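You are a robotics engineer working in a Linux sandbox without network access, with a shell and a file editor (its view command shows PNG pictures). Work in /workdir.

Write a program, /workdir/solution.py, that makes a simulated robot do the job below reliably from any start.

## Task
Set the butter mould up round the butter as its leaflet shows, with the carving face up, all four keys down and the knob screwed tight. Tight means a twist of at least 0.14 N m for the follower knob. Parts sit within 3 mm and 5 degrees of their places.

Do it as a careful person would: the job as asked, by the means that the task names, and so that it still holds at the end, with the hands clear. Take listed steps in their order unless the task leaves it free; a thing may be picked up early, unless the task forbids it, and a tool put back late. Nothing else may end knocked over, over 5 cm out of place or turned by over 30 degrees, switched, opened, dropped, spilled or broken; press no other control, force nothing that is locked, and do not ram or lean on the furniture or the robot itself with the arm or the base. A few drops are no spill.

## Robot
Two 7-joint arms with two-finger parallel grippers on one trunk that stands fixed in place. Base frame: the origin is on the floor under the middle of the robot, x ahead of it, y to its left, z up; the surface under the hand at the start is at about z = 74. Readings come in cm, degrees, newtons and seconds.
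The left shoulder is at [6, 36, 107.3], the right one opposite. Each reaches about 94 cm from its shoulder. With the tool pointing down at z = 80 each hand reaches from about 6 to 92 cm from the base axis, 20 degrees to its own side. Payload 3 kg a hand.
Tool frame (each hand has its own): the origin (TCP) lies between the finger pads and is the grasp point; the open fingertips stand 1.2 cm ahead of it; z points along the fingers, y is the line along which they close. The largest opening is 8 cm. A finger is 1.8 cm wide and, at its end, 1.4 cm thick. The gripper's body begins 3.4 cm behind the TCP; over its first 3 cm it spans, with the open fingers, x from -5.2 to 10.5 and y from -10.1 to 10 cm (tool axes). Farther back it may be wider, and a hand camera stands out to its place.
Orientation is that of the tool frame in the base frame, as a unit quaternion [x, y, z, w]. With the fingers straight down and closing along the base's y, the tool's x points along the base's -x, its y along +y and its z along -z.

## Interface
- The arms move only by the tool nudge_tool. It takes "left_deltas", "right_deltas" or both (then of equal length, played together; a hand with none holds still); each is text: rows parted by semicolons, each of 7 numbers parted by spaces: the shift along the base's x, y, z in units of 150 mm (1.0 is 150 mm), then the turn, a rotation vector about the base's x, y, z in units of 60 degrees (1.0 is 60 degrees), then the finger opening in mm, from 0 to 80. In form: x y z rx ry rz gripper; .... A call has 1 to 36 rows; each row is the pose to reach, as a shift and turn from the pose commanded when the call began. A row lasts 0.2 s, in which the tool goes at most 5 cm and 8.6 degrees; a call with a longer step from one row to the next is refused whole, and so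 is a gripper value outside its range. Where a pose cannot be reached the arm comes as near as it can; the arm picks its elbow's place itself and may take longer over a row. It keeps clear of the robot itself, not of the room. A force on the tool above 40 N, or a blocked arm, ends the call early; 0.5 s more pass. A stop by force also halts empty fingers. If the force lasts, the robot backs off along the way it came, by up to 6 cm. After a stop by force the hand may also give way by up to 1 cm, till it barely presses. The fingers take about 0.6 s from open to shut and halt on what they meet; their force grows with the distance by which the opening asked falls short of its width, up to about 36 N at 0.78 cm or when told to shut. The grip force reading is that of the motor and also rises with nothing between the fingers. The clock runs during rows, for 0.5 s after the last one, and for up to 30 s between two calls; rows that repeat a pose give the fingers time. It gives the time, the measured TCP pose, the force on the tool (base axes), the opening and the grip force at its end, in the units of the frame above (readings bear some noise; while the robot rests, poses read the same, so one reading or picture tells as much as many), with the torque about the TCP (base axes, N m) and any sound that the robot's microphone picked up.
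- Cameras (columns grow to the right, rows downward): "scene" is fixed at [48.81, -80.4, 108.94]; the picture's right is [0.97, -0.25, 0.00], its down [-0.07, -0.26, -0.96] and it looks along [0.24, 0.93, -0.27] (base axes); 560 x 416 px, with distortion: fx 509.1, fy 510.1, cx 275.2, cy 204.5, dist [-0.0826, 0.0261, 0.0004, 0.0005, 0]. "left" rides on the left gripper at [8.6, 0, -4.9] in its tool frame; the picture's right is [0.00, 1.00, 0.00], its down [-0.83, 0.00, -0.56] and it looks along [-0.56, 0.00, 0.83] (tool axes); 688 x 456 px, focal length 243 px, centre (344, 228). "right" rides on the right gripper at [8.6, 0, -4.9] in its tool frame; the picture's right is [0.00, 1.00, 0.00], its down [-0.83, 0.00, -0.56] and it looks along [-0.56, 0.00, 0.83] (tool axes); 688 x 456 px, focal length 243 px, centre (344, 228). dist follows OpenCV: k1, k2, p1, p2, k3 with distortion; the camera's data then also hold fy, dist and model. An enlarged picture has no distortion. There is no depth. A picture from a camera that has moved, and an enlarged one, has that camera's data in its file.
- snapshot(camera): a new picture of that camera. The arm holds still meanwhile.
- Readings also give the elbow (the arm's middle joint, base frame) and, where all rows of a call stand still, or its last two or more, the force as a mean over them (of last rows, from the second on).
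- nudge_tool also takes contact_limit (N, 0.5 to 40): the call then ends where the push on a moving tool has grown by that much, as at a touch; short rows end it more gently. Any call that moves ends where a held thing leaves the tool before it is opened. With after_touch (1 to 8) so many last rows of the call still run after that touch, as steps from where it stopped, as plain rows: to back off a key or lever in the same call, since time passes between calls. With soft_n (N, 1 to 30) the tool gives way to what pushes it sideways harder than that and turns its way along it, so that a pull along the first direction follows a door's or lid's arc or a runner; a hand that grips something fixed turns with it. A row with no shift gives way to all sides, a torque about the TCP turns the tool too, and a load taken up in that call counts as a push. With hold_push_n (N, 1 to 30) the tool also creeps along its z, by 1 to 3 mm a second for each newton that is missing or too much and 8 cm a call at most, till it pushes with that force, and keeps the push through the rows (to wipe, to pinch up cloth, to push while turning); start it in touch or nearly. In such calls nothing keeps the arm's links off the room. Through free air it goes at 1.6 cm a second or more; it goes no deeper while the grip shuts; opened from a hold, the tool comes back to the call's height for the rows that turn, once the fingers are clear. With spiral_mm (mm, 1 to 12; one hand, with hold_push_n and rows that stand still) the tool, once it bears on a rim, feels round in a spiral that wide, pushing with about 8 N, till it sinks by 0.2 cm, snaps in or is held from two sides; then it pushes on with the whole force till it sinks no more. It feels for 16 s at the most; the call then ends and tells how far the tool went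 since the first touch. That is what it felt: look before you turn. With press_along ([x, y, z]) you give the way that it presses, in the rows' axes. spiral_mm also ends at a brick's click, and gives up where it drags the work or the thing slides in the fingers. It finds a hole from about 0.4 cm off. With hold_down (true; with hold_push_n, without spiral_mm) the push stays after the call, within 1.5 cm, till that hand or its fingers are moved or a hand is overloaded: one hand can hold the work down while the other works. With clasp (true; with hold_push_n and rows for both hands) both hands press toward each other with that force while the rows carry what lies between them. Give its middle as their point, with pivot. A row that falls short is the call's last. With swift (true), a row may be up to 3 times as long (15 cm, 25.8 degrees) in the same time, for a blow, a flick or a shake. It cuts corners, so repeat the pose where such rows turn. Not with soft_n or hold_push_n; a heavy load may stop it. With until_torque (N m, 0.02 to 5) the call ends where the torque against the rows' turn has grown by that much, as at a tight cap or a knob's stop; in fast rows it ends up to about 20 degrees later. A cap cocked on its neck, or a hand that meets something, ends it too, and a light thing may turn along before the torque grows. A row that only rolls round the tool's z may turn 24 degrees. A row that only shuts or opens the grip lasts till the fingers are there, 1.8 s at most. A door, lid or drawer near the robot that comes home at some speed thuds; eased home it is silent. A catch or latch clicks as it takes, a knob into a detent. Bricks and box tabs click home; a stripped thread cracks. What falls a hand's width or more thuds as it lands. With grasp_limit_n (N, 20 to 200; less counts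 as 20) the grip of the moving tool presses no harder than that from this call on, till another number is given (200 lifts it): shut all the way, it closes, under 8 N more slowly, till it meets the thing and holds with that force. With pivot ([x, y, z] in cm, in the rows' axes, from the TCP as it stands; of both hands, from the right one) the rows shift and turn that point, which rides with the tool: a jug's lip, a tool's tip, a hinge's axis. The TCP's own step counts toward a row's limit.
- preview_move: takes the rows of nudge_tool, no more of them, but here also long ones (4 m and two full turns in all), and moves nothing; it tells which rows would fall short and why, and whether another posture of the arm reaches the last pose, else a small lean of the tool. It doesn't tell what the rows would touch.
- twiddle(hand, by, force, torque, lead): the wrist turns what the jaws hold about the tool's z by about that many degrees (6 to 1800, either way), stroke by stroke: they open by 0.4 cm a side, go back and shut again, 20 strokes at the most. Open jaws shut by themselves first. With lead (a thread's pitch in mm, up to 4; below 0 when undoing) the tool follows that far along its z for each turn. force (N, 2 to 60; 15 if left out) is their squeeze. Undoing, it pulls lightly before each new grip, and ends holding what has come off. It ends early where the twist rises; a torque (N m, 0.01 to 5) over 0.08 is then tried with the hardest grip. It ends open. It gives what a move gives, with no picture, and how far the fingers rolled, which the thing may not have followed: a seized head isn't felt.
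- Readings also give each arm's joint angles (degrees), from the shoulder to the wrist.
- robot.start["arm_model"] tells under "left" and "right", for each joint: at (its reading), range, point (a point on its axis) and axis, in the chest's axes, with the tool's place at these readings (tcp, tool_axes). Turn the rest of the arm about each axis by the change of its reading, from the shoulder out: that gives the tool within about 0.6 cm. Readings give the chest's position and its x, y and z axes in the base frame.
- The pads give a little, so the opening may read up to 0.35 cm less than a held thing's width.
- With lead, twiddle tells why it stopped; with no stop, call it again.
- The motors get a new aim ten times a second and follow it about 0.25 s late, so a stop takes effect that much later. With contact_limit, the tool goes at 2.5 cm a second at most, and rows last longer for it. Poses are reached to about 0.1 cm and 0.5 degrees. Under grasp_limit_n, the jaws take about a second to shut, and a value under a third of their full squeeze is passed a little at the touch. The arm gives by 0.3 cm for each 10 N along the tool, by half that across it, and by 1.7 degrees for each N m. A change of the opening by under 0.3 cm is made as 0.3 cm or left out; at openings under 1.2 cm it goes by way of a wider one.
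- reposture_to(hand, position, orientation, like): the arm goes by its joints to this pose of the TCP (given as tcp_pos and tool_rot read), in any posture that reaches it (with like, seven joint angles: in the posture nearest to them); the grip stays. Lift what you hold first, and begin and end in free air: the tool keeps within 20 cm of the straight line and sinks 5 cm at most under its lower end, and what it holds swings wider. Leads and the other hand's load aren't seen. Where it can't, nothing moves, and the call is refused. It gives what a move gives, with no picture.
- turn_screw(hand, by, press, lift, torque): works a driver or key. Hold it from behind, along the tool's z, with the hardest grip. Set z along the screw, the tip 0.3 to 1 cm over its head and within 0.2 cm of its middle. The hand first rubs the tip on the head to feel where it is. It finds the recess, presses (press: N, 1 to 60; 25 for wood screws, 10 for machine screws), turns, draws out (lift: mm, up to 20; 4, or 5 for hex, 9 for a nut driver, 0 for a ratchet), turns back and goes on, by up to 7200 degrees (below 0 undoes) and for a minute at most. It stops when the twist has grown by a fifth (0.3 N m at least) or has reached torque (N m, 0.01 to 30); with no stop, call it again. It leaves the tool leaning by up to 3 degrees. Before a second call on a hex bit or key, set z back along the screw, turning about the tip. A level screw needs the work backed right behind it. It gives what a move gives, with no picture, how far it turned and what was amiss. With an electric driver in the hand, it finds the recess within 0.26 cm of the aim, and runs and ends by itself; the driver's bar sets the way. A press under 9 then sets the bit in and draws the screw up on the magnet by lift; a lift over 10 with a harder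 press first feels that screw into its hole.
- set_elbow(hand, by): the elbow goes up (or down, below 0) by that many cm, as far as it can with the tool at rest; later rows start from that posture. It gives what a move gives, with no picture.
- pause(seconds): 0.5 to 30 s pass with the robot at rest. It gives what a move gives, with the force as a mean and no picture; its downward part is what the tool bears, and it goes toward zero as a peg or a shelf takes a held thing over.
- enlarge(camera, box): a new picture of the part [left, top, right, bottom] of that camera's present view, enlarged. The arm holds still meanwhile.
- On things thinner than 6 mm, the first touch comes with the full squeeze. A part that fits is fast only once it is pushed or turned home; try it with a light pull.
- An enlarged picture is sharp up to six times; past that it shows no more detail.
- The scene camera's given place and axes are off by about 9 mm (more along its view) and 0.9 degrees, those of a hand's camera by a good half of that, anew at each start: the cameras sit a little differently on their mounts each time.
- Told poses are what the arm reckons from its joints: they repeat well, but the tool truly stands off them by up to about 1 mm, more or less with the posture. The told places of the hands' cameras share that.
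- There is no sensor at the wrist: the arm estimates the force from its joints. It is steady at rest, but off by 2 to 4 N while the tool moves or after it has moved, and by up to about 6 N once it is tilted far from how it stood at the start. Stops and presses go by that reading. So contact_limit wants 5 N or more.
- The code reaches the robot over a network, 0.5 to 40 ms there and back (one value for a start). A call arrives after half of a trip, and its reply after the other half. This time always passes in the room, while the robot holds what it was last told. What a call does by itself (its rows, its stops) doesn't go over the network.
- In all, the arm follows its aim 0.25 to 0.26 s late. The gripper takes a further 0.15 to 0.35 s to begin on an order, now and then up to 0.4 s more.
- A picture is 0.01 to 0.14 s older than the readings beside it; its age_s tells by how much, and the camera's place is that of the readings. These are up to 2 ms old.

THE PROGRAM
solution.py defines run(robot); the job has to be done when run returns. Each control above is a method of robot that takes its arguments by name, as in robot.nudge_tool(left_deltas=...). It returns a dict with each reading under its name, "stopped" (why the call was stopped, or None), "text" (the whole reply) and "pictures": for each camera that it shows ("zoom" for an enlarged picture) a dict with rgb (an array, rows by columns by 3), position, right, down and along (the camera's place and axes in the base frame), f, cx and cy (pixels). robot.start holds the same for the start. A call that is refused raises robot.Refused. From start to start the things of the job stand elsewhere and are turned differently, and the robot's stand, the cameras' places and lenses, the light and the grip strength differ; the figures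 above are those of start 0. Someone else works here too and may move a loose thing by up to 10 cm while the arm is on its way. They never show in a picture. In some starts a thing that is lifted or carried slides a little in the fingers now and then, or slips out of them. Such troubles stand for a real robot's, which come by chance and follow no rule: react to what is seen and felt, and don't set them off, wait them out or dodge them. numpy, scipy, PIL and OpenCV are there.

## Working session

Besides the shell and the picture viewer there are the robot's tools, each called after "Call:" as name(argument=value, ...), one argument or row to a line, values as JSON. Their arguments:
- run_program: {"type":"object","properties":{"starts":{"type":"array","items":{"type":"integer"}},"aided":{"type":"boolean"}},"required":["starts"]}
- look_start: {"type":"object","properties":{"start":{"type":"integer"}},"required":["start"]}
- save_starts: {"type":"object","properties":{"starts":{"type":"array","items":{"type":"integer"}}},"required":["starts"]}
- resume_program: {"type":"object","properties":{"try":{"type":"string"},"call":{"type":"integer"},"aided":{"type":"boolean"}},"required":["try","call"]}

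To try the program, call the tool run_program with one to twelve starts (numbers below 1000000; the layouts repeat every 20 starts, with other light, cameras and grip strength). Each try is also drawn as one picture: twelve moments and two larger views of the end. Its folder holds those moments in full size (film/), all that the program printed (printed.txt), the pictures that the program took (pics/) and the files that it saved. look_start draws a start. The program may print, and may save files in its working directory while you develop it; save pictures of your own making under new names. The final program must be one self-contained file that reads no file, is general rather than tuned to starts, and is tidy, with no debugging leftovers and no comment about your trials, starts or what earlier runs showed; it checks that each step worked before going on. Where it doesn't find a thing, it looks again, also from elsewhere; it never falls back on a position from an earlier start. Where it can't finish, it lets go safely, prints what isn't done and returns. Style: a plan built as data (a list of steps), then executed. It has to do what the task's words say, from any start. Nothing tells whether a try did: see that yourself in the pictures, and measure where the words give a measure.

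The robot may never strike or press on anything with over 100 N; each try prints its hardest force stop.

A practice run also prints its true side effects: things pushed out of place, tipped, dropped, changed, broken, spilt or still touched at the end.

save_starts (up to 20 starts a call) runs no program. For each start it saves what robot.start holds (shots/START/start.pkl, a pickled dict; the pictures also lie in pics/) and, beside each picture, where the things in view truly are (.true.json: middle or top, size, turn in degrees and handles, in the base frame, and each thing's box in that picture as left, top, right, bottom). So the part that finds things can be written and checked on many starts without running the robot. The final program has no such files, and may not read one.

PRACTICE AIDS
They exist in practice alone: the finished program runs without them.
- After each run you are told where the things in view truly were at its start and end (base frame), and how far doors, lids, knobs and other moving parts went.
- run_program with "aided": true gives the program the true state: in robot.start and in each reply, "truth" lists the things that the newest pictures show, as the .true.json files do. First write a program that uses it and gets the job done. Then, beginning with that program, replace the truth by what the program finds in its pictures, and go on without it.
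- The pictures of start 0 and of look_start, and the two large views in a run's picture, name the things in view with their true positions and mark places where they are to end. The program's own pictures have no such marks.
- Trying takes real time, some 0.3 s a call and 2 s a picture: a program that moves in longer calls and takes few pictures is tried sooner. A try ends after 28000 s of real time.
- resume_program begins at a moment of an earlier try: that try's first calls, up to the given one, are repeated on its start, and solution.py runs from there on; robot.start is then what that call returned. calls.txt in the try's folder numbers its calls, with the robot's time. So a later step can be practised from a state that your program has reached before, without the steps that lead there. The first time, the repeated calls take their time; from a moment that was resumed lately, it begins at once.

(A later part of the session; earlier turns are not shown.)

Call:
resume_program(
  try="019_start41",
  call=121,
  aided=true,
)

```text
start 41: the program ran to its end; ended at 256 s after 16 calls; force stops 0; side effects: bm butter broken; picture: runs/036_start41/film.png
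truly, at the start (base frame, cm): mould sole middle [65.7, -5.8, 75.4], turned 96.0 degrees; mould end middle [64.9, 32.1, 78.5], turned -87.0 degrees; mould side middle [77.3, 23.6, 78.0], turned -87.0 degrees; mould end middle [65.2, 26.1, 78.5], turned -87.0 degrees; mould side middle [82.8, 23.9, 78.0], turned -87.0 degrees; mould key middle [71.0, 19.8, 77.2], turned -87.0 degrees; mould key middle [71.2, 13.8, 77.2], turned -87.0 degrees; mould key middle [66.0, 19.6, 77.2], turned -87.0 degrees; mould key middle [66.2, 13.6, 77.2], turned -87.0 degrees; carved print plate middle [71.0, -31.0, 75.8], turned -90.0 degrees; butter block middle [88.3, -29.5, 76.7], turned -90.0 degrees; mould follower middle [56.7, -34.7, 76.8], turned 110.0 degrees; follower knob middle [51.4, 16.8, 75.8], turned 152.0 degrees; mould parts board middle [71.0, -31.0, 74.6], turned -90.0 degrees; mould rack middle [70.8, 23.3, 74.9], turned -87.0 degrees; striped shirt middle [72.2, 49.6, 77.0], its own corners (two of the hem, then the upper outer ends) [[73.3, 46.4, 74.9], [74.0, 49.0, 74.1], [80.8, 55.4, 74.1], [62.2, 46.9, 74.2]], the middle of its top edge [70.5, 53.9, 74.2], 21% lying open
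truly, at the end (base frame, cm): mould sole middle [60.3, -5.4, 75.4], turned 97.0 degrees; mould end middle [59.4, 2.5, 79.5], turned 97.0 degrees; mould side middle [77.3, 23.6, 78.0], turned -87.0 degrees; mould end middle [61.3, -13.2, 79.5], turned -83.0 degrees; mould side middle [82.8, 23.9, 78.0], turned -87.0 degrees; mould key middle [71.0, 19.8, 77.2], turned -87.0 degrees; mould key middle [71.2, 13.8, 77.2], turned -87.0 degrees; mould key middle [66.0, 19.6, 77.2], turned -87.0 degrees; mould key middle [66.2, 13.6, 77.2], turned -87.0 degrees; carved print plate middle [60.3, -5.4, 77.1], turned -83.0 degrees; butter block middle [80.2, -29.5, 76.7], turned -90.0 degrees; mould follower middle [56.7, -34.7, 76.8], turned 110.0 degrees; follower knob middle [51.4, 16.8, 75.8], turned 152.0 degrees; mould parts board middle [71.0, -31.0, 74.6], turned -90.0 degrees; mould leaflet middle [104.3, -10.1, 87.3], turned -89.0 degrees; striped shirt middle [72.2, 49.6, 77.0], its own corners (two of the hem, then the upper outer ends) [[73.3, 46.4, 74.9], [74.0, 49.0, 74.1], [80.8, 55.4, 74.1], [62.2, 46.9, 74.2]], the middle of its top edge [70.5, 53.9, 74.2], 21% lying open
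```

```bash
cd /workdir; cat runs/036*/log.txt
```

```text
[80.01, -29.62, 77.61] [-0.705, 0.709, 0.0, -0.004] 7.94
5.14/0.0/F1 5.14/0.0/F3 5.14/0.0/F8 5.14/0.1/F12 5.14/0.3/F13 5.14/0.0/F18 5.14/0.0/F18 5.14/0.1/F22 5.18/0.7/F25 5.18/0.5/F25 up 5.18/0.3/F4 [[80.1, -29.5, 76.7]]
```

```bash
cd /workdir; cat > solution.py <<'E'
import time
def run(robot):
    f=open('log.txt','w')
    def g(o,dz=0,**k): return robot.nudge_tool(right_deltas="0 0 %f 0 0 0 %.2f"%(dz/15,o*10),**k)
    for i in range(110):
        t=g(8.0,grasp_limit_n=20)['t']
        r=robot.nudge_tool(left_deltas="0 0 %f 0 0 0 80"%(0.04*(-1)**i),right_deltas="0 0 0 0 0 0 51.9")
        time.sleep(2); p=robot.pause(seconds=0.5)
        print('%.1f:%.1f>%.2f/%.1f'%(r['t']-t,r['right_finger_gap'],p['right_finger_gap'],p['right_grip_force']),end=' ',file=f,flush=True)
        if not 1<p['right_grip_force']<12: break
        if i==0:
            g(5.19,1.5); p=robot.pause(seconds=5); print([x['centre'] for x in robot.snapshot(camera='right')['truth'] if 'butter block' in x['name']],file=f); g(5.19,-1.5)
    g(7)
E
```

```text
(no output)
```

Call:
resume_program(
  try="019_start41",
  call=121,
  aided=true,
)

```text
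start 41: the program ran to its end; ended at 451 s after 119 calls; force stops 0; side effects: bm butter broken; picture: runs/037_start41/film.png
truly, at the start (base frame, cm): mould sole middle [65.7, -5.8, 75.4], turned 96.0 degrees; mould end middle [64.9, 32.1, 78.5], turned -87.0 degrees; mould side middle [77.3, 23.6, 78.0], turned -87.0 degrees; mould end middle [65.2, 26.1, 78.5], turned -87.0 degrees; mould side middle [82.8, 23.9, 78.0], turned -87.0 degrees; mould key middle [71.0, 19.8, 77.2], turned -87.0 degrees; mould key middle [71.2, 13.8, 77.2], turned -87.0 degrees; mould key middle [66.0, 19.6, 77.2], turned -87.0 degrees; mould key middle [66.2, 13.6, 77.2], turned -87.0 degrees; carved print plate middle [71.0, -31.0, 75.8], turned -90.0 degrees; butter block middle [88.3, -29.5, 76.7], turned -90.0 degrees; mould follower middle [56.7, -34.7, 76.8], turned 110.0 degrees; follower knob middle [51.4, 16.8, 75.8], turned 152.0 degrees; mould parts board middle [71.0, -31.0, 74.6], turned -90.0 degrees; mould rack middle [70.8, 23.3, 74.9], turned -87.0 degrees; striped shirt middle [72.2, 49.6, 77.0], its own corners (two of the hem, then the upper outer ends) [[73.3, 46.4, 74.9], [74.0, 49.0, 74.1], [80.8, 55.4, 74.1], [62.2, 46.9, 74.2]], the middle of its top edge [70.5, 53.9, 74.2], 21% lying open
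truly, at the end (base frame, cm): mould sole middle [60.3, -5.4, 75.4], turned 97.0 degrees; mould end middle [59.4, 2.5, 79.5], turned 97.0 degrees; mould side middle [77.3, 23.6, 78.0], turned -87.0 degrees; mould end middle [61.3, -13.2, 79.5], turned -83.0 degrees; mould side middle [82.8, 23.9, 78.0], turned -87.0 degrees; mould key middle [71.0, 19.8, 77.2], turned -87.0 degrees; mould key middle [71.2, 13.8, 77.2], turned -87.0 degrees; mould key middle [66.0, 19.6, 77.2], turned -87.0 degrees; mould key middle [66.2, 13.6, 77.2], turned -87.0 degrees; carved print plate middle [60.3, -5.4, 77.1], turned -83.0 degrees; butter block middle [80.1, -29.5, 77.4], turned -90.0 degrees; mould follower middle [56.7, -34.7, 76.8], turned 110.0 degrees; follower knob middle [51.4, 16.8, 75.8], turned 152.0 degrees; mould parts board middle [71.0, -31.0, 74.6], turned -90.0 degrees; mould leaflet middle [104.3, -10.1, 87.3], turned -89.0 degrees; striped shirt middle [72.2, 49.6, 77.0], its own corners (two of the hem, then the upper outer ends) [[73.3, 46.4, 74.9], [74.0, 49.0, 74.1], [80.8, 55.4, 74.1], [62.2, 46.9, 74.2]], the middle of its top edge [70.5, 53.9, 74.2], 21% lying open
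```

```bash
cd /workdir; wc -w runs/037*/log.txt; cut -c1-900 runs/037*/log.txt; tail -c 100 runs/037*/log.txt
```

```text
41 runs/037_start41/log.txt
1.3:6.0>5.25/3.0 [[80.0, -29.5, 78.7]]
1.2:6.0>5.14/5.4 1.2:5.5>5.14/5.4 1.3:6.0>5.14/5.4 1.2:5.5>5.14/5.6 1.3:5.6>5.21/2.9 1.2:5.5>5.14/5.6 1.2:5.5>5.18/4.4 1.2:5.5>5.14/5.8 1.2:5.5>5.14/4.7 1.2:5.5>5.25/2.4 1.3:6.0>5.14/5.1 1.2:5.5>5.21/3.2 1.3:5.5>5.14/5.0 1.2:6.0>5.14/5.5 1.2:6.0>5.14/5.2 1.2:5.5>5.14/5.1 1.2:5.5>5.14/5.3 1.2:5.6>5.14/4.9 1.3:5.5>5.21/2.8 1.2:6.0>5.14/6.0 1.3:5.6>5.14/5.2 1.2:6.0>5.21/3.0 1.2:5.5>5.14/5.0 1.2:6.0>5.14/5.5 1.2:5.5>5.21/3.2 1.2:5.5>5.14/5.4 1.2:5.5>5.14/4.9 1.2:6.0>5.14/4.7 1.2:6.5>5.14/5.2 1.2:5.5>5.14/5.5 1.2:5.5>5.14/5.6 1.2:5.5>5.14/5.0 1.2:5.5>5.14/5.7 1.2:5.5>5.14/5.3 1.2:5.6>5.14/5.7 1.2:6.0>5.14/5.5 1.2:5.6>5.21/0.0 
2:5.5>5.14/5.0 1.2:5.5>5.14/5.7 1.2:5.5>5.14/5.3 1.2:5.6>5.14/5.7 1.2:6.0>5.14/5.5 1.2:5.6>5.21/0.0 
```

```bash
cd /workdir; cat > solution.py <<'E'
def run(robot):
    f=open('log.txt','w')
    def g(o,dz=0,**k): return robot.nudge_tool(right_deltas="0 0 %f 0 0 0 %.2f"%(dz/15,o*10),**k)
    for i in range(110):
        g(8.0,grasp_limit_n=20); t=g(8.0,0.5)['t']
        r=g(5.11,-0.5)
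        p=robot.pause(seconds=2)
        print('%.1f:%.1f>%.2f/%.1f'%(r['t']-t,r['right_finger_gap'],p['right_finger_gap'],p['right_grip_force']),end=' ',file=f,flush=True)
        if not 1<p['right_grip_force']<12: break
    g(7)
E
```

```text
(no output)
```

Call:
resume_program(
  try="019_start41",
  call=121,
)

```text
start 41: the program ran to its end; ended at 278 s after 29 calls; force stops 0; side effects: bm butter broken; picture: runs/038_start41/film.png
truly, at the start (base frame, cm): mould sole middle [65.7, -5.8, 75.4], turned 96.0 degrees; mould end middle [64.9, 32.1, 78.5], turned -87.0 degrees; mould side middle [77.3, 23.6, 78.0], turned -87.0 degrees; mould end middle [65.2, 26.1, 78.5], turned -87.0 degrees; mould side middle [82.8, 23.9, 78.0], turned -87.0 degrees; mould key middle [71.0, 19.8, 77.2], turned -87.0 degrees; mould key middle [71.2, 13.8, 77.2], turned -87.0 degrees; mould key middle [66.0, 19.6, 77.2], turned -87.0 degrees; mould key middle [66.2, 13.6, 77.2], turned -87.0 degrees; carved print plate middle [71.0, -31.0, 75.8], turned -90.0 degrees; butter block middle [88.3, -29.5, 76.7], turned -90.0 degrees; mould follower middle [56.7, -34.7, 76.8], turned 110.0 degrees; follower knob middle [51.4, 16.8, 75.8], turned 152.0 degrees; mould parts board middle [71.0, -31.0, 74.6], turned -90.0 degrees; mould rack middle [70.8, 23.3, 74.9], turned -87.0 degrees; striped shirt middle [72.2, 49.6, 77.0], its own corners (two of the hem, then the upper outer ends) [[73.3, 46.4, 74.9], [74.0, 49.0, 74.1], [80.8, 55.4, 74.1], [62.2, 46.9, 74.2]], the middle of its top edge [70.5, 53.9, 74.2], 21% lying open
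truly, at the end (base frame, cm): mould sole middle [60.3, -5.4, 75.4], turned 97.0 degrees; mould end middle [59.4, 2.5, 79.5], turned 97.0 degrees; mould side middle [77.3, 23.6, 78.0], turned -87.0 degrees; mould end middle [61.3, -13.2, 79.5], turned -83.0 degrees; mould side middle [82.8, 23.9, 78.0], turned -87.0 degrees; mould key middle [71.0, 19.8, 77.2], turned -87.0 degrees; mould key middle [71.2, 13.8, 77.2], turned -87.0 degrees; mould key middle [66.0, 19.6, 77.2], turned -87.0 degrees; mould key middle [66.2, 13.6, 77.2], turned -87.0 degrees; carved print plate middle [60.3, -5.4, 77.1], turned -83.0 degrees; butter block middle [80.0, -29.6, 77.4], turned -90.0 degrees; mould follower middle [56.7, -34.7, 76.8], turned 110.0 degrees; follower knob middle [51.4, 16.8, 75.8], turned 152.0 degrees; mould parts board middle [71.0, -31.0, 74.6], turned -90.0 degrees; mould leaflet middle [104.3, -10.1, 87.3], turned -89.0 degrees; striped shirt middle [72.2, 49.6, 77.0], its own corners (two of the hem, then the upper outer ends) [[73.3, 46.4, 74.9], [74.0, 49.0, 74.1], [80.8, 55.4, 74.1], [62.2, 46.9, 74.2]], the middle of its top edge [70.5, 53.9, 74.2], 21% lying open
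```

```bash
cd /workdir; wc -w runs/038*/log.txt; cut -c1-700 runs/038*/log.txt; tail -c 100 runs/038*/log.txt
```

```text
7 runs/038_start41/log.txt
1.2:5.5>5.14/5.7 1.3:6.0>5.14/5.7 1.2:5.7>5.14/6.2 1.2:5.5>5.14/6.5 1.2:5.5>5.14/5.8 1.2:5.7>5.14/6.0 1.2:6.0>5.08/0.0 
3:6.0>5.14/5.7 1.2:5.7>5.14/6.2 1.2:5.5>5.14/6.5 1.2:5.5>5.14/5.8 1.2:5.7>5.14/6.0 1.2:6.0>5.08/0.0 
```

```bash
cd /workdir; cat > solution.py <<'E'
import time
def run(robot):
    f=open('log.txt','w')
    def g(o,dz=0,**k): return robot.nudge_tool(right_deltas="0 0 %f 0 0 0 %.2f"%(dz/15,o*10),**k)
    for i in range(110):
        g(8.0,grasp_limit_n=20); t=g(8.0,0.5)['t']
        r=g(5.07,-0.5); time.sleep(3)
        p=robot.pause(seconds=1.5)
        print('%.1f>%.2f/%.1f'%(r['right_finger_gap'],p['right_finger_gap'],p['right_grip_force']),end=' ',file=f,flush=True)
        if not 1<p['right_grip_force']<12: break
    g(7)
E
```

```text
(no output)
```

Call:
resume_program(
  try="019_start41",
  call=121,
)

```text
start 41: the program ran to its end; ended at 320 s after 41 calls; force stops 0; side effects: bm butter broken; picture: runs/039_start41/film.png
truly, at the start (base frame, cm): mould sole middle [65.7, -5.8, 75.4], turned 96.0 degrees; mould end middle [64.9, 32.1, 78.5], turned -87.0 degrees; mould side middle [77.3, 23.6, 78.0], turned -87.0 degrees; mould end middle [65.2, 26.1, 78.5], turned -87.0 degrees; mould side middle [82.8, 23.9, 78.0], turned -87.0 degrees; mould key middle [71.0, 19.8, 77.2], turned -87.0 degrees; mould key middle [71.2, 13.8, 77.2], turned -87.0 degrees; mould key middle [66.0, 19.6, 77.2], turned -87.0 degrees; mould key middle [66.2, 13.6, 77.2], turned -87.0 degrees; carved print plate middle [71.0, -31.0, 75.8], turned -90.0 degrees; butter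 block middle [88.3, -29.5, 76.7], turned -90.0 degrees; mould follower middle [56.7, -34.7, 76.8], turned 110.0 degrees; follower knob middle [51.4, 16.8, 75.8], turned 152.0 degrees; mould parts board middle [71.0, -31.0, 74.6], turned -90.0 degrees; mould rack middle [70.8, 23.3, 74.9], turned -87.0 degrees; striped shirt middle [72.2, 49.6, 77.0], its own corners (two of the hem, then the upper outer ends) [[73.3, 46.4, 74.9], [74.0, 49.0, 74.1], [80.8, 55.4, 74.1], [62.2, 46.9, 74.2]], the middle of its top edge [70.5, 53.9, 74.2], 21% lying open
truly, at the end (base frame, cm): mould sole middle [60.3, -5.4, 75.4], turned 97.0 degrees; mould end middle [59.4, 2.5, 79.5], turned 97.0 degrees; mould side middle [77.3, 23.6, 78.0], turned -87.0 degrees; mould end middle [61.3, -13.2, 79.5], turned -83.0 degrees; mould side middle [82.8, 23.9, 78.0], turned -87.0 degrees; mould key middle [71.0, 19.8, 77.2], turned -87.0 degrees; mould key middle [71.2, 13.8, 77.2], turned -87.0 degrees; mould key middle [66.0, 19.6, 77.2], turned -87.0 degrees; mould key middle [66.2, 13.6, 77.2], turned -87.0 degrees; carved print plate middle [60.3, -5.4, 77.1], turned -83.0 degrees; butter block middle [80.0, -29.5, 77.4], turned -90.0 degrees; mould follower middle [56.7, -34.7, 76.8], turned 110.0 degrees; follower knob middle [51.4, 16.8, 75.8], turned 152.0 degrees; mould parts board middle [71.0, -31.0, 74.6], turned -90.0 degrees; mould leaflet middle [104.3, -10.1, 87.3], turned -89.0 degrees; striped shirt middle [72.2, 49.6, 77.0], its own corners (two of the hem, then the upper outer ends) [[73.3, 46.4, 74.9], [74.0, 49.0, 74.1], [80.8, 55.4, 74.1], [62.2, 46.9, 74.2]], the middle of its top edge [70.5, 53.9, 74.2], 21% lying open
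```

```bash
cd /workdir; wc -w runs/039*/log.txt; cut -c1-700 runs/039*/log.txt; tail -c 100 runs/039*/log.txt
```

```text
10 runs/039_start41/log.txt
5.5>5.11/6.6 6.0>5.14/6.3 5.7>5.11/6.2 5.5>5.14/6.4 5.5>5.14/5.9 5.7>5.11/6.6 6.0>5.11/6.6 5.5>5.11/6.3 5.6>5.18/4.8 5.6>5.04/0.0 
5.11/6.2 5.5>5.14/6.4 5.5>5.14/5.9 5.7>5.11/6.6 6.0>5.11/6.6 5.5>5.11/6.3 5.6>5.18/4.8 5.6>5.04/0.0 
```

```bash
cd /workdir; cat > solution.py <<'E'
import time
def run(robot):
    f=open('log.txt','w')
    def g(o,dz=0,**k): return robot.nudge_tool(right_deltas="0 0 %f 0 0 0 %.2f"%(dz/15,o*10),**k)
    def s(r): return '%.2f/%.1f'%(r['right_finger_gap'],r['right_grip_force'])
    W=5.4; big=0
    for i in range(36):
        a=W-0.26; start=a+0.4+0.49*(4-i%4)
        g(start,grasp_limit_n=20); t=g(start,0.4)['t']
        r=[g(a,-0.4)]+[robot.pause(seconds=x) for x in (0.5,0.5,4)]
        print('%.2f'%a,i%4,*map(s,r),'*'*any(x['stopped'] for x in r),file=f,flush=True)
        while r[-1]['right_grip_force']<1 and a>3:
            g(a+1); a-=0.3; g(a); r=[robot.pause(seconds=2)]; print('  find',round(a,2),s(r[-1]),file=f)
            W=r[-1]['right_finger_gap']+r[-1]['right_grip_force']/28+0.07; big+=1
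        if W<4: break
    g(7)
E
```

```text
(no output)
```

Call:
resume_program(
  try="019_start41",
  call=121,
)

```text
start 41: the program ran to its end; ended at 427 s after 118 calls; force stops 0; side effects: bm butter broken; picture: runs/040_start41/film.png
truly, at the start (base frame, cm): mould sole middle [65.7, -5.8, 75.4], turned 96.0 degrees; mould end middle [64.9, 32.1, 78.5], turned -87.0 degrees; mould side middle [77.3, 23.6, 78.0], turned -87.0 degrees; mould end middle [65.2, 26.1, 78.5], turned -87.0 degrees; mould side middle [82.8, 23.9, 78.0], turned -87.0 degrees; mould key middle [71.0, 19.8, 77.2], turned -87.0 degrees; mould key middle [71.2, 13.8, 77.2], turned -87.0 degrees; mould key middle [66.0, 19.6, 77.2], turned -87.0 degrees; mould key middle [66.2, 13.6, 77.2], turned -87.0 degrees; carved print plate middle [71.0, -31.0, 75.8], turned -90.0 degrees; butter block middle [88.3, -29.5, 76.7], turned -90.0 degrees; mould follower middle [56.7, -34.7, 76.8], turned 110.0 degrees; follower knob middle [51.4, 16.8, 75.8], turned 152.0 degrees; mould parts board middle [71.0, -31.0, 74.6], turned -90.0 degrees; mould rack middle [70.8, 23.3, 74.9], turned -87.0 degrees; striped shirt middle [72.2, 49.6, 77.0], its own corners (two of the hem, then the upper outer ends) [[73.3, 46.4, 74.9], [74.0, 49.0, 74.1], [80.8, 55.4, 74.1], [62.2, 46.9, 74.2]], the middle of its top edge [70.5, 53.9, 74.2], 21% lying open
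truly, at the end (base frame, cm): mould sole middle [60.3, -5.4, 75.4], turned 97.0 degrees; mould end middle [59.4, 2.5, 79.5], turned 97.0 degrees; mould side middle [77.3, 23.6, 78.0], turned -87.0 degrees; mould end middle [61.3, -13.2, 79.5], turned -83.0 degrees; mould side middle [82.8, 23.9, 78.0], turned -87.0 degrees; mould key middle [71.0, 19.8, 77.2], turned -87.0 degrees; mould key middle [71.2, 13.8, 77.2], turned -87.0 degrees; mould key middle [66.0, 19.6, 77.2], turned -87.0 degrees; mould key middle [66.2, 13.6, 77.2], turned -87.0 degrees; carved print plate middle [60.3, -5.4, 77.1], turned -83.0 degrees; butter block middle [80.0, -29.5, 77.4], turned -90.0 degrees; mould follower middle [56.7, -34.7, 76.8], turned 110.0 degrees; follower knob middle [51.4, 16.8, 75.8], turned 152.0 degrees; mould parts board middle [71.0, -31.0, 74.6], turned -90.0 degrees; mould leaflet middle [104.3, -10.1, 87.3], turned -89.0 degrees; striped shirt middle [72.2, 49.6, 77.0], its own corners (two of the hem, then the upper outer ends) [[73.3, 46.4, 74.9], [74.0, 49.0, 74.1], [80.8, 55.4, 74.1], [62.2, 46.9, 74.2]], the middle of its top edge [70.5, 53.9, 74.2], 21% lying open
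```

```bash
cd /workdir; cat runs/040*/log.txt
```

```text
5.14 0 5.46/0.8 5.14/5.8 5.14/5.6 5.14/5.1 
5.14 1 5.25/4.0 5.11/0.0 5.11/0.0 5.11/0.1 
  find 4.84 4.87/1.1
4.72 2 4.20/19.6 4.69/0.0 4.69/0.1 4.69/0.1 *
  find 4.42 4.44/2.2
4.33 3 4.34/5.6 4.34/5.4 4.34/5.0 4.34/5.4 
4.33 0 4.51/6.3 4.34/5.9 4.34/6.0 4.34/6.1 
4.33 1 4.41/8.0 4.34/5.9 4.34/5.8 4.34/6.1 
4.33 2 4.34/5.6 4.34/6.2 4.34/5.5 4.34/5.6 
4.33 3 4.34/6.4 4.34/6.2 4.34/5.8 4.34/5.9 *
4.33 0 4.44/3.3 4.34/5.9 4.34/5.5 4.34/6.0 
4.33 1 4.38/7.9 4.34/6.5 4.34/5.6 4.34/5.7 
4.33 2 4.34/5.8 4.34/6.1 4.34/5.8 4.34/5.2 
4.33 3 3.88/21.2 4.34/0.2 4.34/0.0 4.34/0.1 *
  find 4.03 4.09/3.6
4.03 0 4.38/0.0 4.09/4.0 4.09/3.7 4.09/3.8 
4.03 1 4.06/7.8 4.06/0.1 4.06/0.1 4.06/0.2 
  find 3.73 3.74/6.5
3.78 2 3.85/2.9 3.85/2.9 3.85/3.9 3.85/3.5 
3.78 3 3.81/3.8 3.81/3.4 3.81/3.5 3.81/4.0 
3.78 0 4.13/0.1 3.43/24.9 3.78/0.1 3.78/0.2 
  find 3.48 3.53/7.6
```

```bash
cd /workdir; for i in 021 022 023 024 025 026 027 028 029 030 031; do echo "== $i"; awk '/^    (for|print|g\(|a=|t=)|^        (for|g\(|a=|t=|r=g|b=)|^            (g\(|a=|t=|r=g|b=)/' runs/${i}_*/solution.py | grep -v '^    g(7)$' | sed -E 's/^ +//; s/,file=f//; s/,flush=True//' | cut -c1-130 | tail -4; tr '\n' '|' < runs/${i}_*/log.txt | cut -c1-330; echo; done
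```

```text
== 021
for wide,under,n in ((2.4,0.3,12),(2.4,0.12,8),(1.0,0.3,10),(0.4,0.3,10),(0.25,0.3,10),(0.25,0.12,10),(0.25,0.4,10),(2.4,0.4,10)):
for k in range(n):
w 5.13 2.4 0.3 5.18/4.5(1.2) 5.18/4.4(1.1) 5.18/3.7(1.3) 5.14/5.9(1.1) 5.14/6.0(1.3) 5.14/6.3(1.1) 5.14/5.1(1.1) 4.51/15.7(1.3) pause 5.08/0.1 4.72/3.9(1.3) 4.83/1.4(1.2) 4.83/0.0(1.8) 4.83/0.1(1.1)|w 5.13 2.4 0.12 5.00/0.1(1.2) 5.00/0.0(0.9) 5.00/0.1(1.1) 5.00/0.1(1.2) 5.00/0.0(1.1) 5.00/0.0(1.1) 5.00/0.1(1.2) 5.00/0.1(1.1)|w 5

== 022
print(list(p.keys())[:30],p['text'][:200])
for k in range(14):
for i in range(14):
['stopped', 'text', 'every row is in reach', 'pictures'] every row is in reach|['stopped', 'text', 'taken', 'pictures']|

== 023
for seq,n in (((5.36,5.06),50),((5.33,5.03),20),((5.42,5.12),40)):
for k in range(n):
g(6.2); a=[g(o) for o in seq]
(5.36, 5.06) 0.1/5.3 0.0/0.1 TRIGGER 1 [(5.39, 0.0, 243.8, None), (5.11, 0.1, 245.1, None)]|

== 024
g(w+0.6); a=g(w)
for name in ('limit','ramp','moving','plain','limit','ramp','moving','plain'):
for k in range(25):
g(w+1.0); a=S[name](w,k)
limit 7.4 6.2 4.9 0.0 TRIGGER 3 (5.08, 0.0, 248.4, 'stopped in row 1 (right hand): the held thing left the tool; the commanded pose is now the measured one') w 4.6464705882352995|ramp 4.4 4.3 4.4 3.9 6.7 6.6 6.2 6.1 6.4 6.5 6.4 6.8 6.1 6.1 6.4 6.5 6.5 6.2 6.0 5.8 5.9 6.4 6.4 6.1 4.8 w 4.6464705882352995|moving 4.6 4.2 4.3 4.0 4.

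== 025
g(w+0.6); a=g(w)
for name in ('ramp','touch','short','ramp'):
for k in range(50):
t=g(w+1.0)[2]; a=S[name](w,k)
ramp 7 8 8 7 16 TRIGGER 4 (4.51, 16.1) 1.4 dt 1.4 w 4.9464705882352975|touch 20 TRIGGER 0 (4.09, 20.3) 1.9 dt 1.9 w 4.0729411764705965|

== 026
g(w+0.6); a=g(w)
for o,n in ((5.28,40),(5.22,60),(5.17,60),(5.12,40)):
for k in range(n):
t=g(7.0)[2]; a=g(o)
5.28 [(0.0, 1), (1.5, 4), (2.0, 1), (4.0, 4), (4.5, 4), (5.0, 1)] TRIGGER 14 (5.28, 0.1, 272.9, None)|

== 027
g(w+0.6); a=g(w)
for os,n in (((5.34,),15),((5.315,),60),((5.315,5.01),60)):
for k in range(n):
g(7.0)
(5.34,) [[(0.0, 15)], []] (5.28, 0.0) lift (5.28, 0.0, 0.9, None) (5.28, 0.0, 0.7, None)|(5.315,) [[(0.0, 14)], []] TRIGGER 13 0 (5.28, 0.0, 326.1, None)|

== 028
for k in range(25):
g(7.0)
['t: 245.4', 'right_tcp_pos: [80.07, -29.66, 77.69]', 'right_tool_rot: [-0.667, 0.745, 0.0, -0.002]', 'right_ft_force: [0.3, -1.1, 1.3]', 'right_mean force: [0.42, -1.2, 1.34]', 'right_wrist_torque: [0.13, -0.04, 0.12]', 'right_finger_gap: 6.65', 'right_grip_force: 0.0', 'fingers rolled: 6.0', 'strokes: 1']|6.65/0.0/z77.69 ['t: 

== 029
for o,n in ((5.2,25),(5.1,25),(5.0,25)):
for k in range(n):
t=g(7.0)[2]; a=g(o)
5.2 2.8(1.3) 3.2(1.1) 3.6(1.5) 3.2(1.6) 3.0(1.4) 16.3(0.9) TRIGGER 5 (5.0, 16.3, 270.4, None)|

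== 030
for k in range(40):
t=g(8.0 if k%2 else 5.9)[2]; a=g(5.15,dz=0.12*(-1)**k); line=['%.1f:%.2f/%.1f'%(a[2]-t,a[0],a[1])]
for i in range(3):
1.4:4.86/14.7 5.20/0.1 4.85/14.3 5.19/0.9 | 1.2:5.08/3.5 5.08/3.0 5.08/3.4 5.08/2.7|1.2:5.08/3.1 5.08/3.1 5.08/3.1 5.08/3.2 | 1.3:5.08/2.9 5.07/3.0 5.07/2.7 5.07/3.0|1.3:5.08/2.8 5.08/3.0 5.08/2.9 5.08/2.4 | 1.3:5.08/3.1 5.08/2.6 5.08/3.1 5.08/2.8|1.2:5.08/3.2 5.08/3.2 5.08/3.3 5.08/3.1 | 1.2:5.07/2.7 5.08/3.1 5.07/3.3 5.07/3.2|

== 031
g(w+0.6); a=g(w)
for name,wide,under,k in (('c1',1.0,0.3,{}),('c2',0.15,0.2,{}),('c3',2.6,0.15,{}),('c4',1.0,0.45,{}),('c5',1.0,0.3,dict(grasp_limi
for i in range(50):
t=g(w+wide)[2]; a=g(w-under,**k); line.append((round(a[2]-t,1),a[1],a[0]-w+under,bool(a[3])))
c1 w 4.80 med 5.5 err 0.12 [(0.9, 1), (1.1, 3), (1.6, 3), (1.7, 2), (1.8, 9), (1.9, 5), (2.0, 4), (2.1, 2), (2.2, 1)] odd 1.1s/3.1/0.05/0 1.0s/2.6/0.10/0 1.8s/0.3/0.05/0 0.9s/2.1/0.01/0 1.4s/3.0/-0.05/0 1.4s/3.6/-0.05/0 1.4s/3.1/-0.05/0 1.0s/3.8/-0.05/0 1.4s/3.0/-0.05/0 1.4s/2.8/-0.05/0 1.4s/3.3/-0.05/0 1.0s/15.4/-0.29/0 1.3s/17
```

```bash
cd /workdir; cat > solution.py <<'E'
import time, random
def run(robot):
    f=open('log.txt','w'); x=0
    def g(o,dx=0,dz=0,**k): return robot.nudge_tool(right_deltas="%f 0 %f 0 0 0 %.2f"%(dx/15,dz/15,o*10),**k)
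    def z(): return [t['centre'][2] for t in robot.snapshot(camera='right')['truth'] if 'butter block' in t['name']]
    tests=0
    for i in range(120):
        g(8.0,grasp_limit_n=20); d=random.uniform(0.03,0.1)*(-1 if x>0 else 1); x+=d; g(8.0,d,0.5)
        r=g(5.23,0,-0.5); time.sleep(2)
        p=robot.pause(seconds=0.5); F=p['right_grip_force']
        print('%.1f'%F,end=' ',file=f,flush=True)
        if not 0.7<F<12: print(r['right_finger_gap'],p['right_finger_gap'],file=f); break
        if F<2.6 and tests<2:
            tests+=1; g(5.23,0,2); robot.pause(seconds=15); print(z(),end=' ',file=f); g(5.23,0,-2)
    g(7)
E
```

```text
(no output)
```

Call:
resume_program(
  try="019_start41",
  call=121,
  aided=true,
)

```text
start 41: the program ran to its end; ended at 1009 s after 489 calls; force stops 0; side effects: none; picture: runs/041_start41/film.png
truly, at the start (base frame, cm): mould sole middle [65.7, -5.8, 75.4], turned 96.0 degrees; mould end middle [64.9, 32.1, 78.5], turned -87.0 degrees; mould side middle [77.3, 23.6, 78.0], turned -87.0 degrees; mould end middle [65.2, 26.1, 78.5], turned -87.0 degrees; mould side middle [82.8, 23.9, 78.0], turned -87.0 degrees; mould key middle [71.0, 19.8, 77.2], turned -87.0 degrees; mould key middle [71.2, 13.8, 77.2], turned -87.0 degrees; mould key middle [66.0, 19.6, 77.2], turned -87.0 degrees; mould key middle [66.2, 13.6, 77.2], turned -87.0 degrees; carved print plate middle [71.0, -31.0, 75.8], turned -90.0 degrees; butter block middle [88.3, -29.5, 76.7], turned -90.0 degrees; mould follower middle [56.7, -34.7, 76.8], turned 110.0 degrees; follower knob middle [51.4, 16.8, 75.8], turned 152.0 degrees; mould parts board middle [71.0, -31.0, 74.6], turned -90.0 degrees; mould rack middle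 [70.8, 23.3, 74.9], turned -87.0 degrees; striped shirt middle [72.2, 49.6, 77.0], its own corners (two of the hem, then the upper outer ends) [[73.3, 46.4, 74.9], [74.0, 49.0, 74.1], [80.8, 55.4, 74.1], [62.2, 46.9, 74.2]], the middle of its top edge [70.5, 53.9, 74.2], 21% lying open
truly, at the end (base frame, cm): mould sole middle [60.3, -5.4, 75.4], turned 97.0 degrees; mould end middle [59.4, 2.5, 79.5], turned 97.0 degrees; mould side middle [77.3, 23.6, 78.0], turned -87.0 degrees; mould end middle [61.3, -13.2, 79.5], turned -83.0 degrees; mould side middle [82.8, 23.9, 78.0], turned -87.0 degrees; mould key middle [71.0, 19.8, 77.2], turned -87.0 degrees; mould key middle [71.2, 13.8, 77.2], turned -87.0 degrees; mould key middle [66.0, 19.6, 77.2], turned -87.0 degrees; mould key middle [66.2, 13.6, 77.2], turned -87.0 degrees; carved print plate middle [60.3, -5.4, 77.1], turned -83.0 degrees; butter block middle [80.0, -29.2, 77.4], turned -90.0 degrees; mould follower middle [56.7, -34.7, 76.8], turned 110.0 degrees; follower knob middle [51.4, 16.8, 75.8], turned 152.0 degrees; mould parts board middle [71.0, -31.0, 74.6], turned -90.0 degrees; mould leaflet middle [104.3, -10.1, 87.3], turned -89.0 degrees; striped shirt middle [72.2, 49.6, 77.0], its own corners (two of the hem, then the upper outer ends) [[73.3, 46.4, 74.9], [74.0, 49.0, 74.1], [80.8, 55.4, 74.1], [62.2, 46.9, 74.2]], the middle of its top edge [70.5, 53.9, 74.2], 21% lying open
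```

```bash
cd /workdir; wc -w runs/041*/log.txt; cat runs/041*/log.txt
```

```text
122 runs/041_start41/log.txt
3.1 2.5 [77.4] 3.0 2.5 [77.4] 2.8 5.1 3.1 2.8 3.2 4.9 2.5 3.0 2.4 3.0 3.4 2.9 2.1 3.1 2.7 3.0 2.7 1.9 3.4 2.2 2.8 2.7 2.9 1.7 2.1 2.8 3.3 2.4 2.9 2.7 2.4 2.6 2.5 2.4 5.0 2.8 2.1 3.2 2.4 3.1 2.2 2.7 2.5 3.0 3.0 2.5 2.7 2.7 3.1 2.4 2.7 2.8 2.4 3.3 4.7 2.8 3.6 5.3 3.0 2.2 3.3 1.9 2.7 2.4 2.7 4.8 2.5 3.0 2.6 2.3 3.0 2.4 2.0 5.0 3.0 2.0 3.4 2.4 2.8 1.8 2.7 4.0 2.8 5.2 2.5 4.9 3.1 2.6 2.6 3.0 2.0 3.2 1.9 2.1 3.2 2.0 2.3 2.3 3.5 2.9 2.9 2.9 2.2 2.7 5.6 2.7 2.6 1.8 2.6 2.1 3.1 2.9 2.9 2.6 3.0 2.5 
```

```bash
cd /workdir; cat > solution.py <<'E'
import time, random
def run(robot):
    f=open('log.txt','w'); x=0
    def g(o,dx=0,dz=0,**k): return robot.nudge_tool(right_deltas="%f 0 %f 0 0 0 %.2f"%(dx/15,dz/15,o*10),**k)
    for i in range(80):
        g(6.5); d=random.uniform(0.03,0.1)*(-1 if x>0 else 1); x+=d; g(6.5,d,0)
        a=g(5.42); r=g(5.42-(0.16,0.19,0.22)[i%3])
        p=robot.pause(seconds=1); F=p['right_grip_force']
        print('%.1f'%F if i>8 else '%.2f>%.2f/%.1f'%(a['right_finger_gap'],p['right_finger_gap'],F),end=' ',file=f,flush=True)
        if F>12 or r['stopped'] or F<0.5 and p['right_finger_gap']<5.27: print(r['right_finger_gap'],p['right_finger_gap'],file=f); break
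    g(7)
E
```

```text
(no output)
```

Call:
resume_program(
  try="019_start41",
  call=121,
)

```text
start 41: the program ran to its end; ended at 256 s after 16 calls; force stops 0; side effects: none; picture: runs/042_start41/film.png
truly, at the start (base frame, cm): mould sole middle [65.7, -5.8, 75.4], turned 96.0 degrees; mould end middle [64.9, 32.1, 78.5], turned -87.0 degrees; mould side middle [77.3, 23.6, 78.0], turned -87.0 degrees; mould end middle [65.2, 26.1, 78.5], turned -87.0 degrees; mould side middle [82.8, 23.9, 78.0], turned -87.0 degrees; mould key middle [71.0, 19.8, 77.2], turned -87.0 degrees; mould key middle [71.2, 13.8, 77.2], turned -87.0 degrees; mould key middle [66.0, 19.6, 77.2], turned -87.0 degrees; mould key middle [66.2, 13.6, 77.2], turned -87.0 degrees; carved print plate middle [71.0, -31.0, 75.8], turned -90.0 degrees; butter block middle [88.3, -29.5, 76.7], turned -90.0 degrees; mould follower middle [56.7, -34.7, 76.8], turned 110.0 degrees; follower knob middle [51.4, 16.8, 75.8], turned 152.0 degrees; mould parts board middle [71.0, -31.0, 74.6], turned -90.0 degrees; mould rack middle [70.8, 23.3, 74.9], turned -87.0 degrees; striped shirt middle [72.2, 49.6, 77.0], its own corners (two of the hem, then the upper outer ends) [[73.3, 46.4, 74.9], [74.0, 49.0, 74.1], [80.8, 55.4, 74.1], [62.2, 46.9, 74.2]], the middle of its top edge [70.5, 53.9, 74.2], 21% lying open
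truly, at the end (base frame, cm): mould sole middle [60.3, -5.4, 75.4], turned 97.0 degrees; mould end middle [59.4, 2.5, 79.5], turned 97.0 degrees; mould side middle [77.3, 23.6, 78.0], turned -87.0 degrees; mould end middle [61.3, -13.2, 79.5], turned -83.0 degrees; mould side middle [82.8, 23.9, 78.0], turned -87.0 degrees; mould key middle [71.0, 19.8, 77.2], turned -87.0 degrees; mould key middle [71.2, 13.8, 77.2], turned -87.0 degrees; mould key middle [66.0, 19.6, 77.2], turned -87.0 degrees; mould key middle [66.2, 13.6, 77.2], turned -87.0 degrees; carved print plate middle [60.3, -5.4, 77.1], turned -83.0 degrees; butter block middle [80.1, -29.6, 77.4], turned -90.0 degrees; mould follower middle [56.7, -34.7, 76.8], turned 110.0 degrees; follower knob middle [51.4, 16.8, 75.8], turned 152.0 degrees; mould parts board middle [71.0, -31.0, 74.6], turned -90.0 degrees; mould leaflet middle [104.3, -10.1, 87.3], turned -89.0 degrees; striped shirt middle [72.2, 49.6, 77.0], its own corners (two of the hem, then the upper outer ends) [[73.3, 46.4, 74.9], [74.0, 49.0, 74.1], [80.8, 55.4, 74.1], [62.2, 46.9, 74.2]], the middle of its top edge [70.5, 53.9, 74.2], 21% lying open
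```

```bash
cd /workdir; wc -w runs/042*/log.txt; cat runs/042*/log.txt
```

```text
5 runs/042_start41/log.txt
5.46>5.25/3.2 5.42>5.21/3.2 5.42>5.21/3.1 5.21 5.21
```

```bash
cd /workdir; cat > solution.py <<'E'
import time, random
def run(robot):
    f=open('log.txt','w'); x=0
    def g(o,dx=0,dz=0,n=1,**k): return robot.nudge_tool(right_deltas="; ".join("%f 0 %f 0 0 0 %.2f"%(dx/15*(i+1)/n,dz/15*(i+1)/n,o*10) for i in range(n)),**k)
    def z(): return [t['centre'][2] for t in robot.snapshot(camera='right')['truth'] if 'butter block' in t['name']]
    tests=0
    for i in range(130):
        a=5.2 if i<80 else 5.16
        if i==80: print('|',file=f)
        g(8.0,grasp_limit_n=20); d=random.uniform(0.03,0.1)*(-1 if x>0 else 1); x+=d; g(8.0,d,0.5)
        r=g(a,0,-0.5); time.sleep(2)
        p=robot.pause(seconds=0.5); F=p['right_grip_force']
        print('%.1f'%F,end=' ',file=f,flush=True)
        if not 0.7<F<12: print(r['right_finger_gap'],p['right_finger_gap'],file=f); break
        if F<3.8 and tests<6:
            tests+=1; g(a,0,2,5); F=sum(robot.pause(seconds=5)['right_grip_force'] for k in range(4))/4; print('(%.1f'%F,z(),')',end=' ',file=f); g(a,0,-2,5)
    g(7)
E
```

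```text
(no output)
```

Call:
resume_program(
  try="019_start41",
  call=121,
  aided=true,
)

```text
start 41: the program ran to its end; ended at 927 s after 395 calls; force stops 0; side effects: bm butter broken; picture: runs/043_start41/film.png
truly, at the start (base frame, cm): mould sole middle [65.7, -5.8, 75.4], turned 96.0 degrees; mould end middle [64.9, 32.1, 78.5], turned -87.0 degrees; mould side middle [77.3, 23.6, 78.0], turned -87.0 degrees; mould end middle [65.2, 26.1, 78.5], turned -87.0 degrees; mould side middle [82.8, 23.9, 78.0], turned -87.0 degrees; mould key middle [71.0, 19.8, 77.2], turned -87.0 degrees; mould key middle [71.2, 13.8, 77.2], turned -87.0 degrees; mould key middle [66.0, 19.6, 77.2], turned -87.0 degrees; mould key middle [66.2, 13.6, 77.2], turned -87.0 degrees; carved print plate middle [71.0, -31.0, 75.8], turned -90.0 degrees; butter block middle [88.3, -29.5, 76.7], turned -90.0 degrees; mould follower middle [56.7, -34.7, 76.8], turned 110.0 degrees; follower knob middle [51.4, 16.8, 75.8], turned 152.0 degrees; mould parts board middle [71.0, -31.0, 74.6], turned -90.0 degrees; mould rack middle [70.8, 23.3, 74.9], turned -87.0 degrees; striped shirt middle [72.2, 49.6, 77.0], its own corners (two of the hem, then the upper outer ends) [[73.3, 46.4, 74.9], [74.0, 49.0, 74.1], [80.8, 55.4, 74.1], [62.2, 46.9, 74.2]], the middle of its top edge [70.5, 53.9, 74.2], 21% lying open
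truly, at the end (base frame, cm): mould sole middle [60.3, -5.4, 75.4], turned 97.0 degrees; mould end middle [59.4, 2.5, 79.5], turned 97.0 degrees; mould side middle [77.3, 23.6, 78.0], turned -87.0 degrees; mould end middle [61.3, -13.2, 79.5], turned -83.0 degrees; mould side middle [82.8, 23.9, 78.0], turned -87.0 degrees; mould key middle [71.0, 19.8, 77.2], turned -87.0 degrees; mould key middle [71.2, 13.8, 77.2], turned -87.0 degrees; mould key middle [66.0, 19.6, 77.2], turned -87.0 degrees; mould key middle [66.2, 13.6, 77.2], turned -87.0 degrees; carved print plate middle [60.3, -5.4, 77.1], turned -83.0 degrees; butter block middle [80.1, -29.4, 77.4], turned -90.0 degrees; mould follower middle [56.8, -34.7, 76.8], turned 110.0 degrees; follower knob middle [51.4, 16.8, 75.8], turned 152.0 degrees; mould parts board middle [71.1, -31.0, 74.6], turned -90.0 degrees; mould leaflet middle [104.3, -10.1, 87.3], turned -89.0 degrees; striped shirt middle [72.2, 49.6, 77.0], its own corners (two of the hem, then the upper outer ends) [[73.3, 46.4, 74.9], [74.0, 49.0, 74.1], [80.8, 55.4, 74.1], [62.2, 46.9, 74.2]], the middle of its top edge [70.5, 53.9, 74.2], 21% lying open
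```

```bash
cd /workdir; wc -w runs/043*/log.txt; cat runs/043*/log.txt
```

```text
109 runs/043_start41/log.txt
3.1 (3.0 [79.0] ) 5.7 3.4 (3.2 [79.2] ) 5.0 3.7 (3.8 [79.1] ) 5.2 5.4 3.5 (3.2 [79.1] ) 5.7 5.3 5.6 5.4 5.1 5.3 5.3 5.0 4.7 5.7 5.4 3.6 (2.8 [79.0] ) 5.2 5.9 5.6 5.1 5.1 5.3 4.7 5.0 5.3 2.9 (2.9 [79.2] ) 5.8 5.3 5.3 5.3 5.0 5.4 5.6 5.7 5.1 5.4 5.0 5.8 4.5 3.4 5.4 2.9 5.5 5.1 5.1 5.2 5.5 5.3 5.1 2.8 5.1 5.6 5.1 5.5 4.9 5.4 5.3 5.7 3.2 5.6 5.9 5.3 5.6 3.1 5.2 3.2 5.0 3.2 5.0 5.7 5.4 3.2 5.2 5.4 5.6 3.5 |
5.7 5.6 3.5 3.8 3.2 3.5 5.4 0.0 5.98 5.18
```

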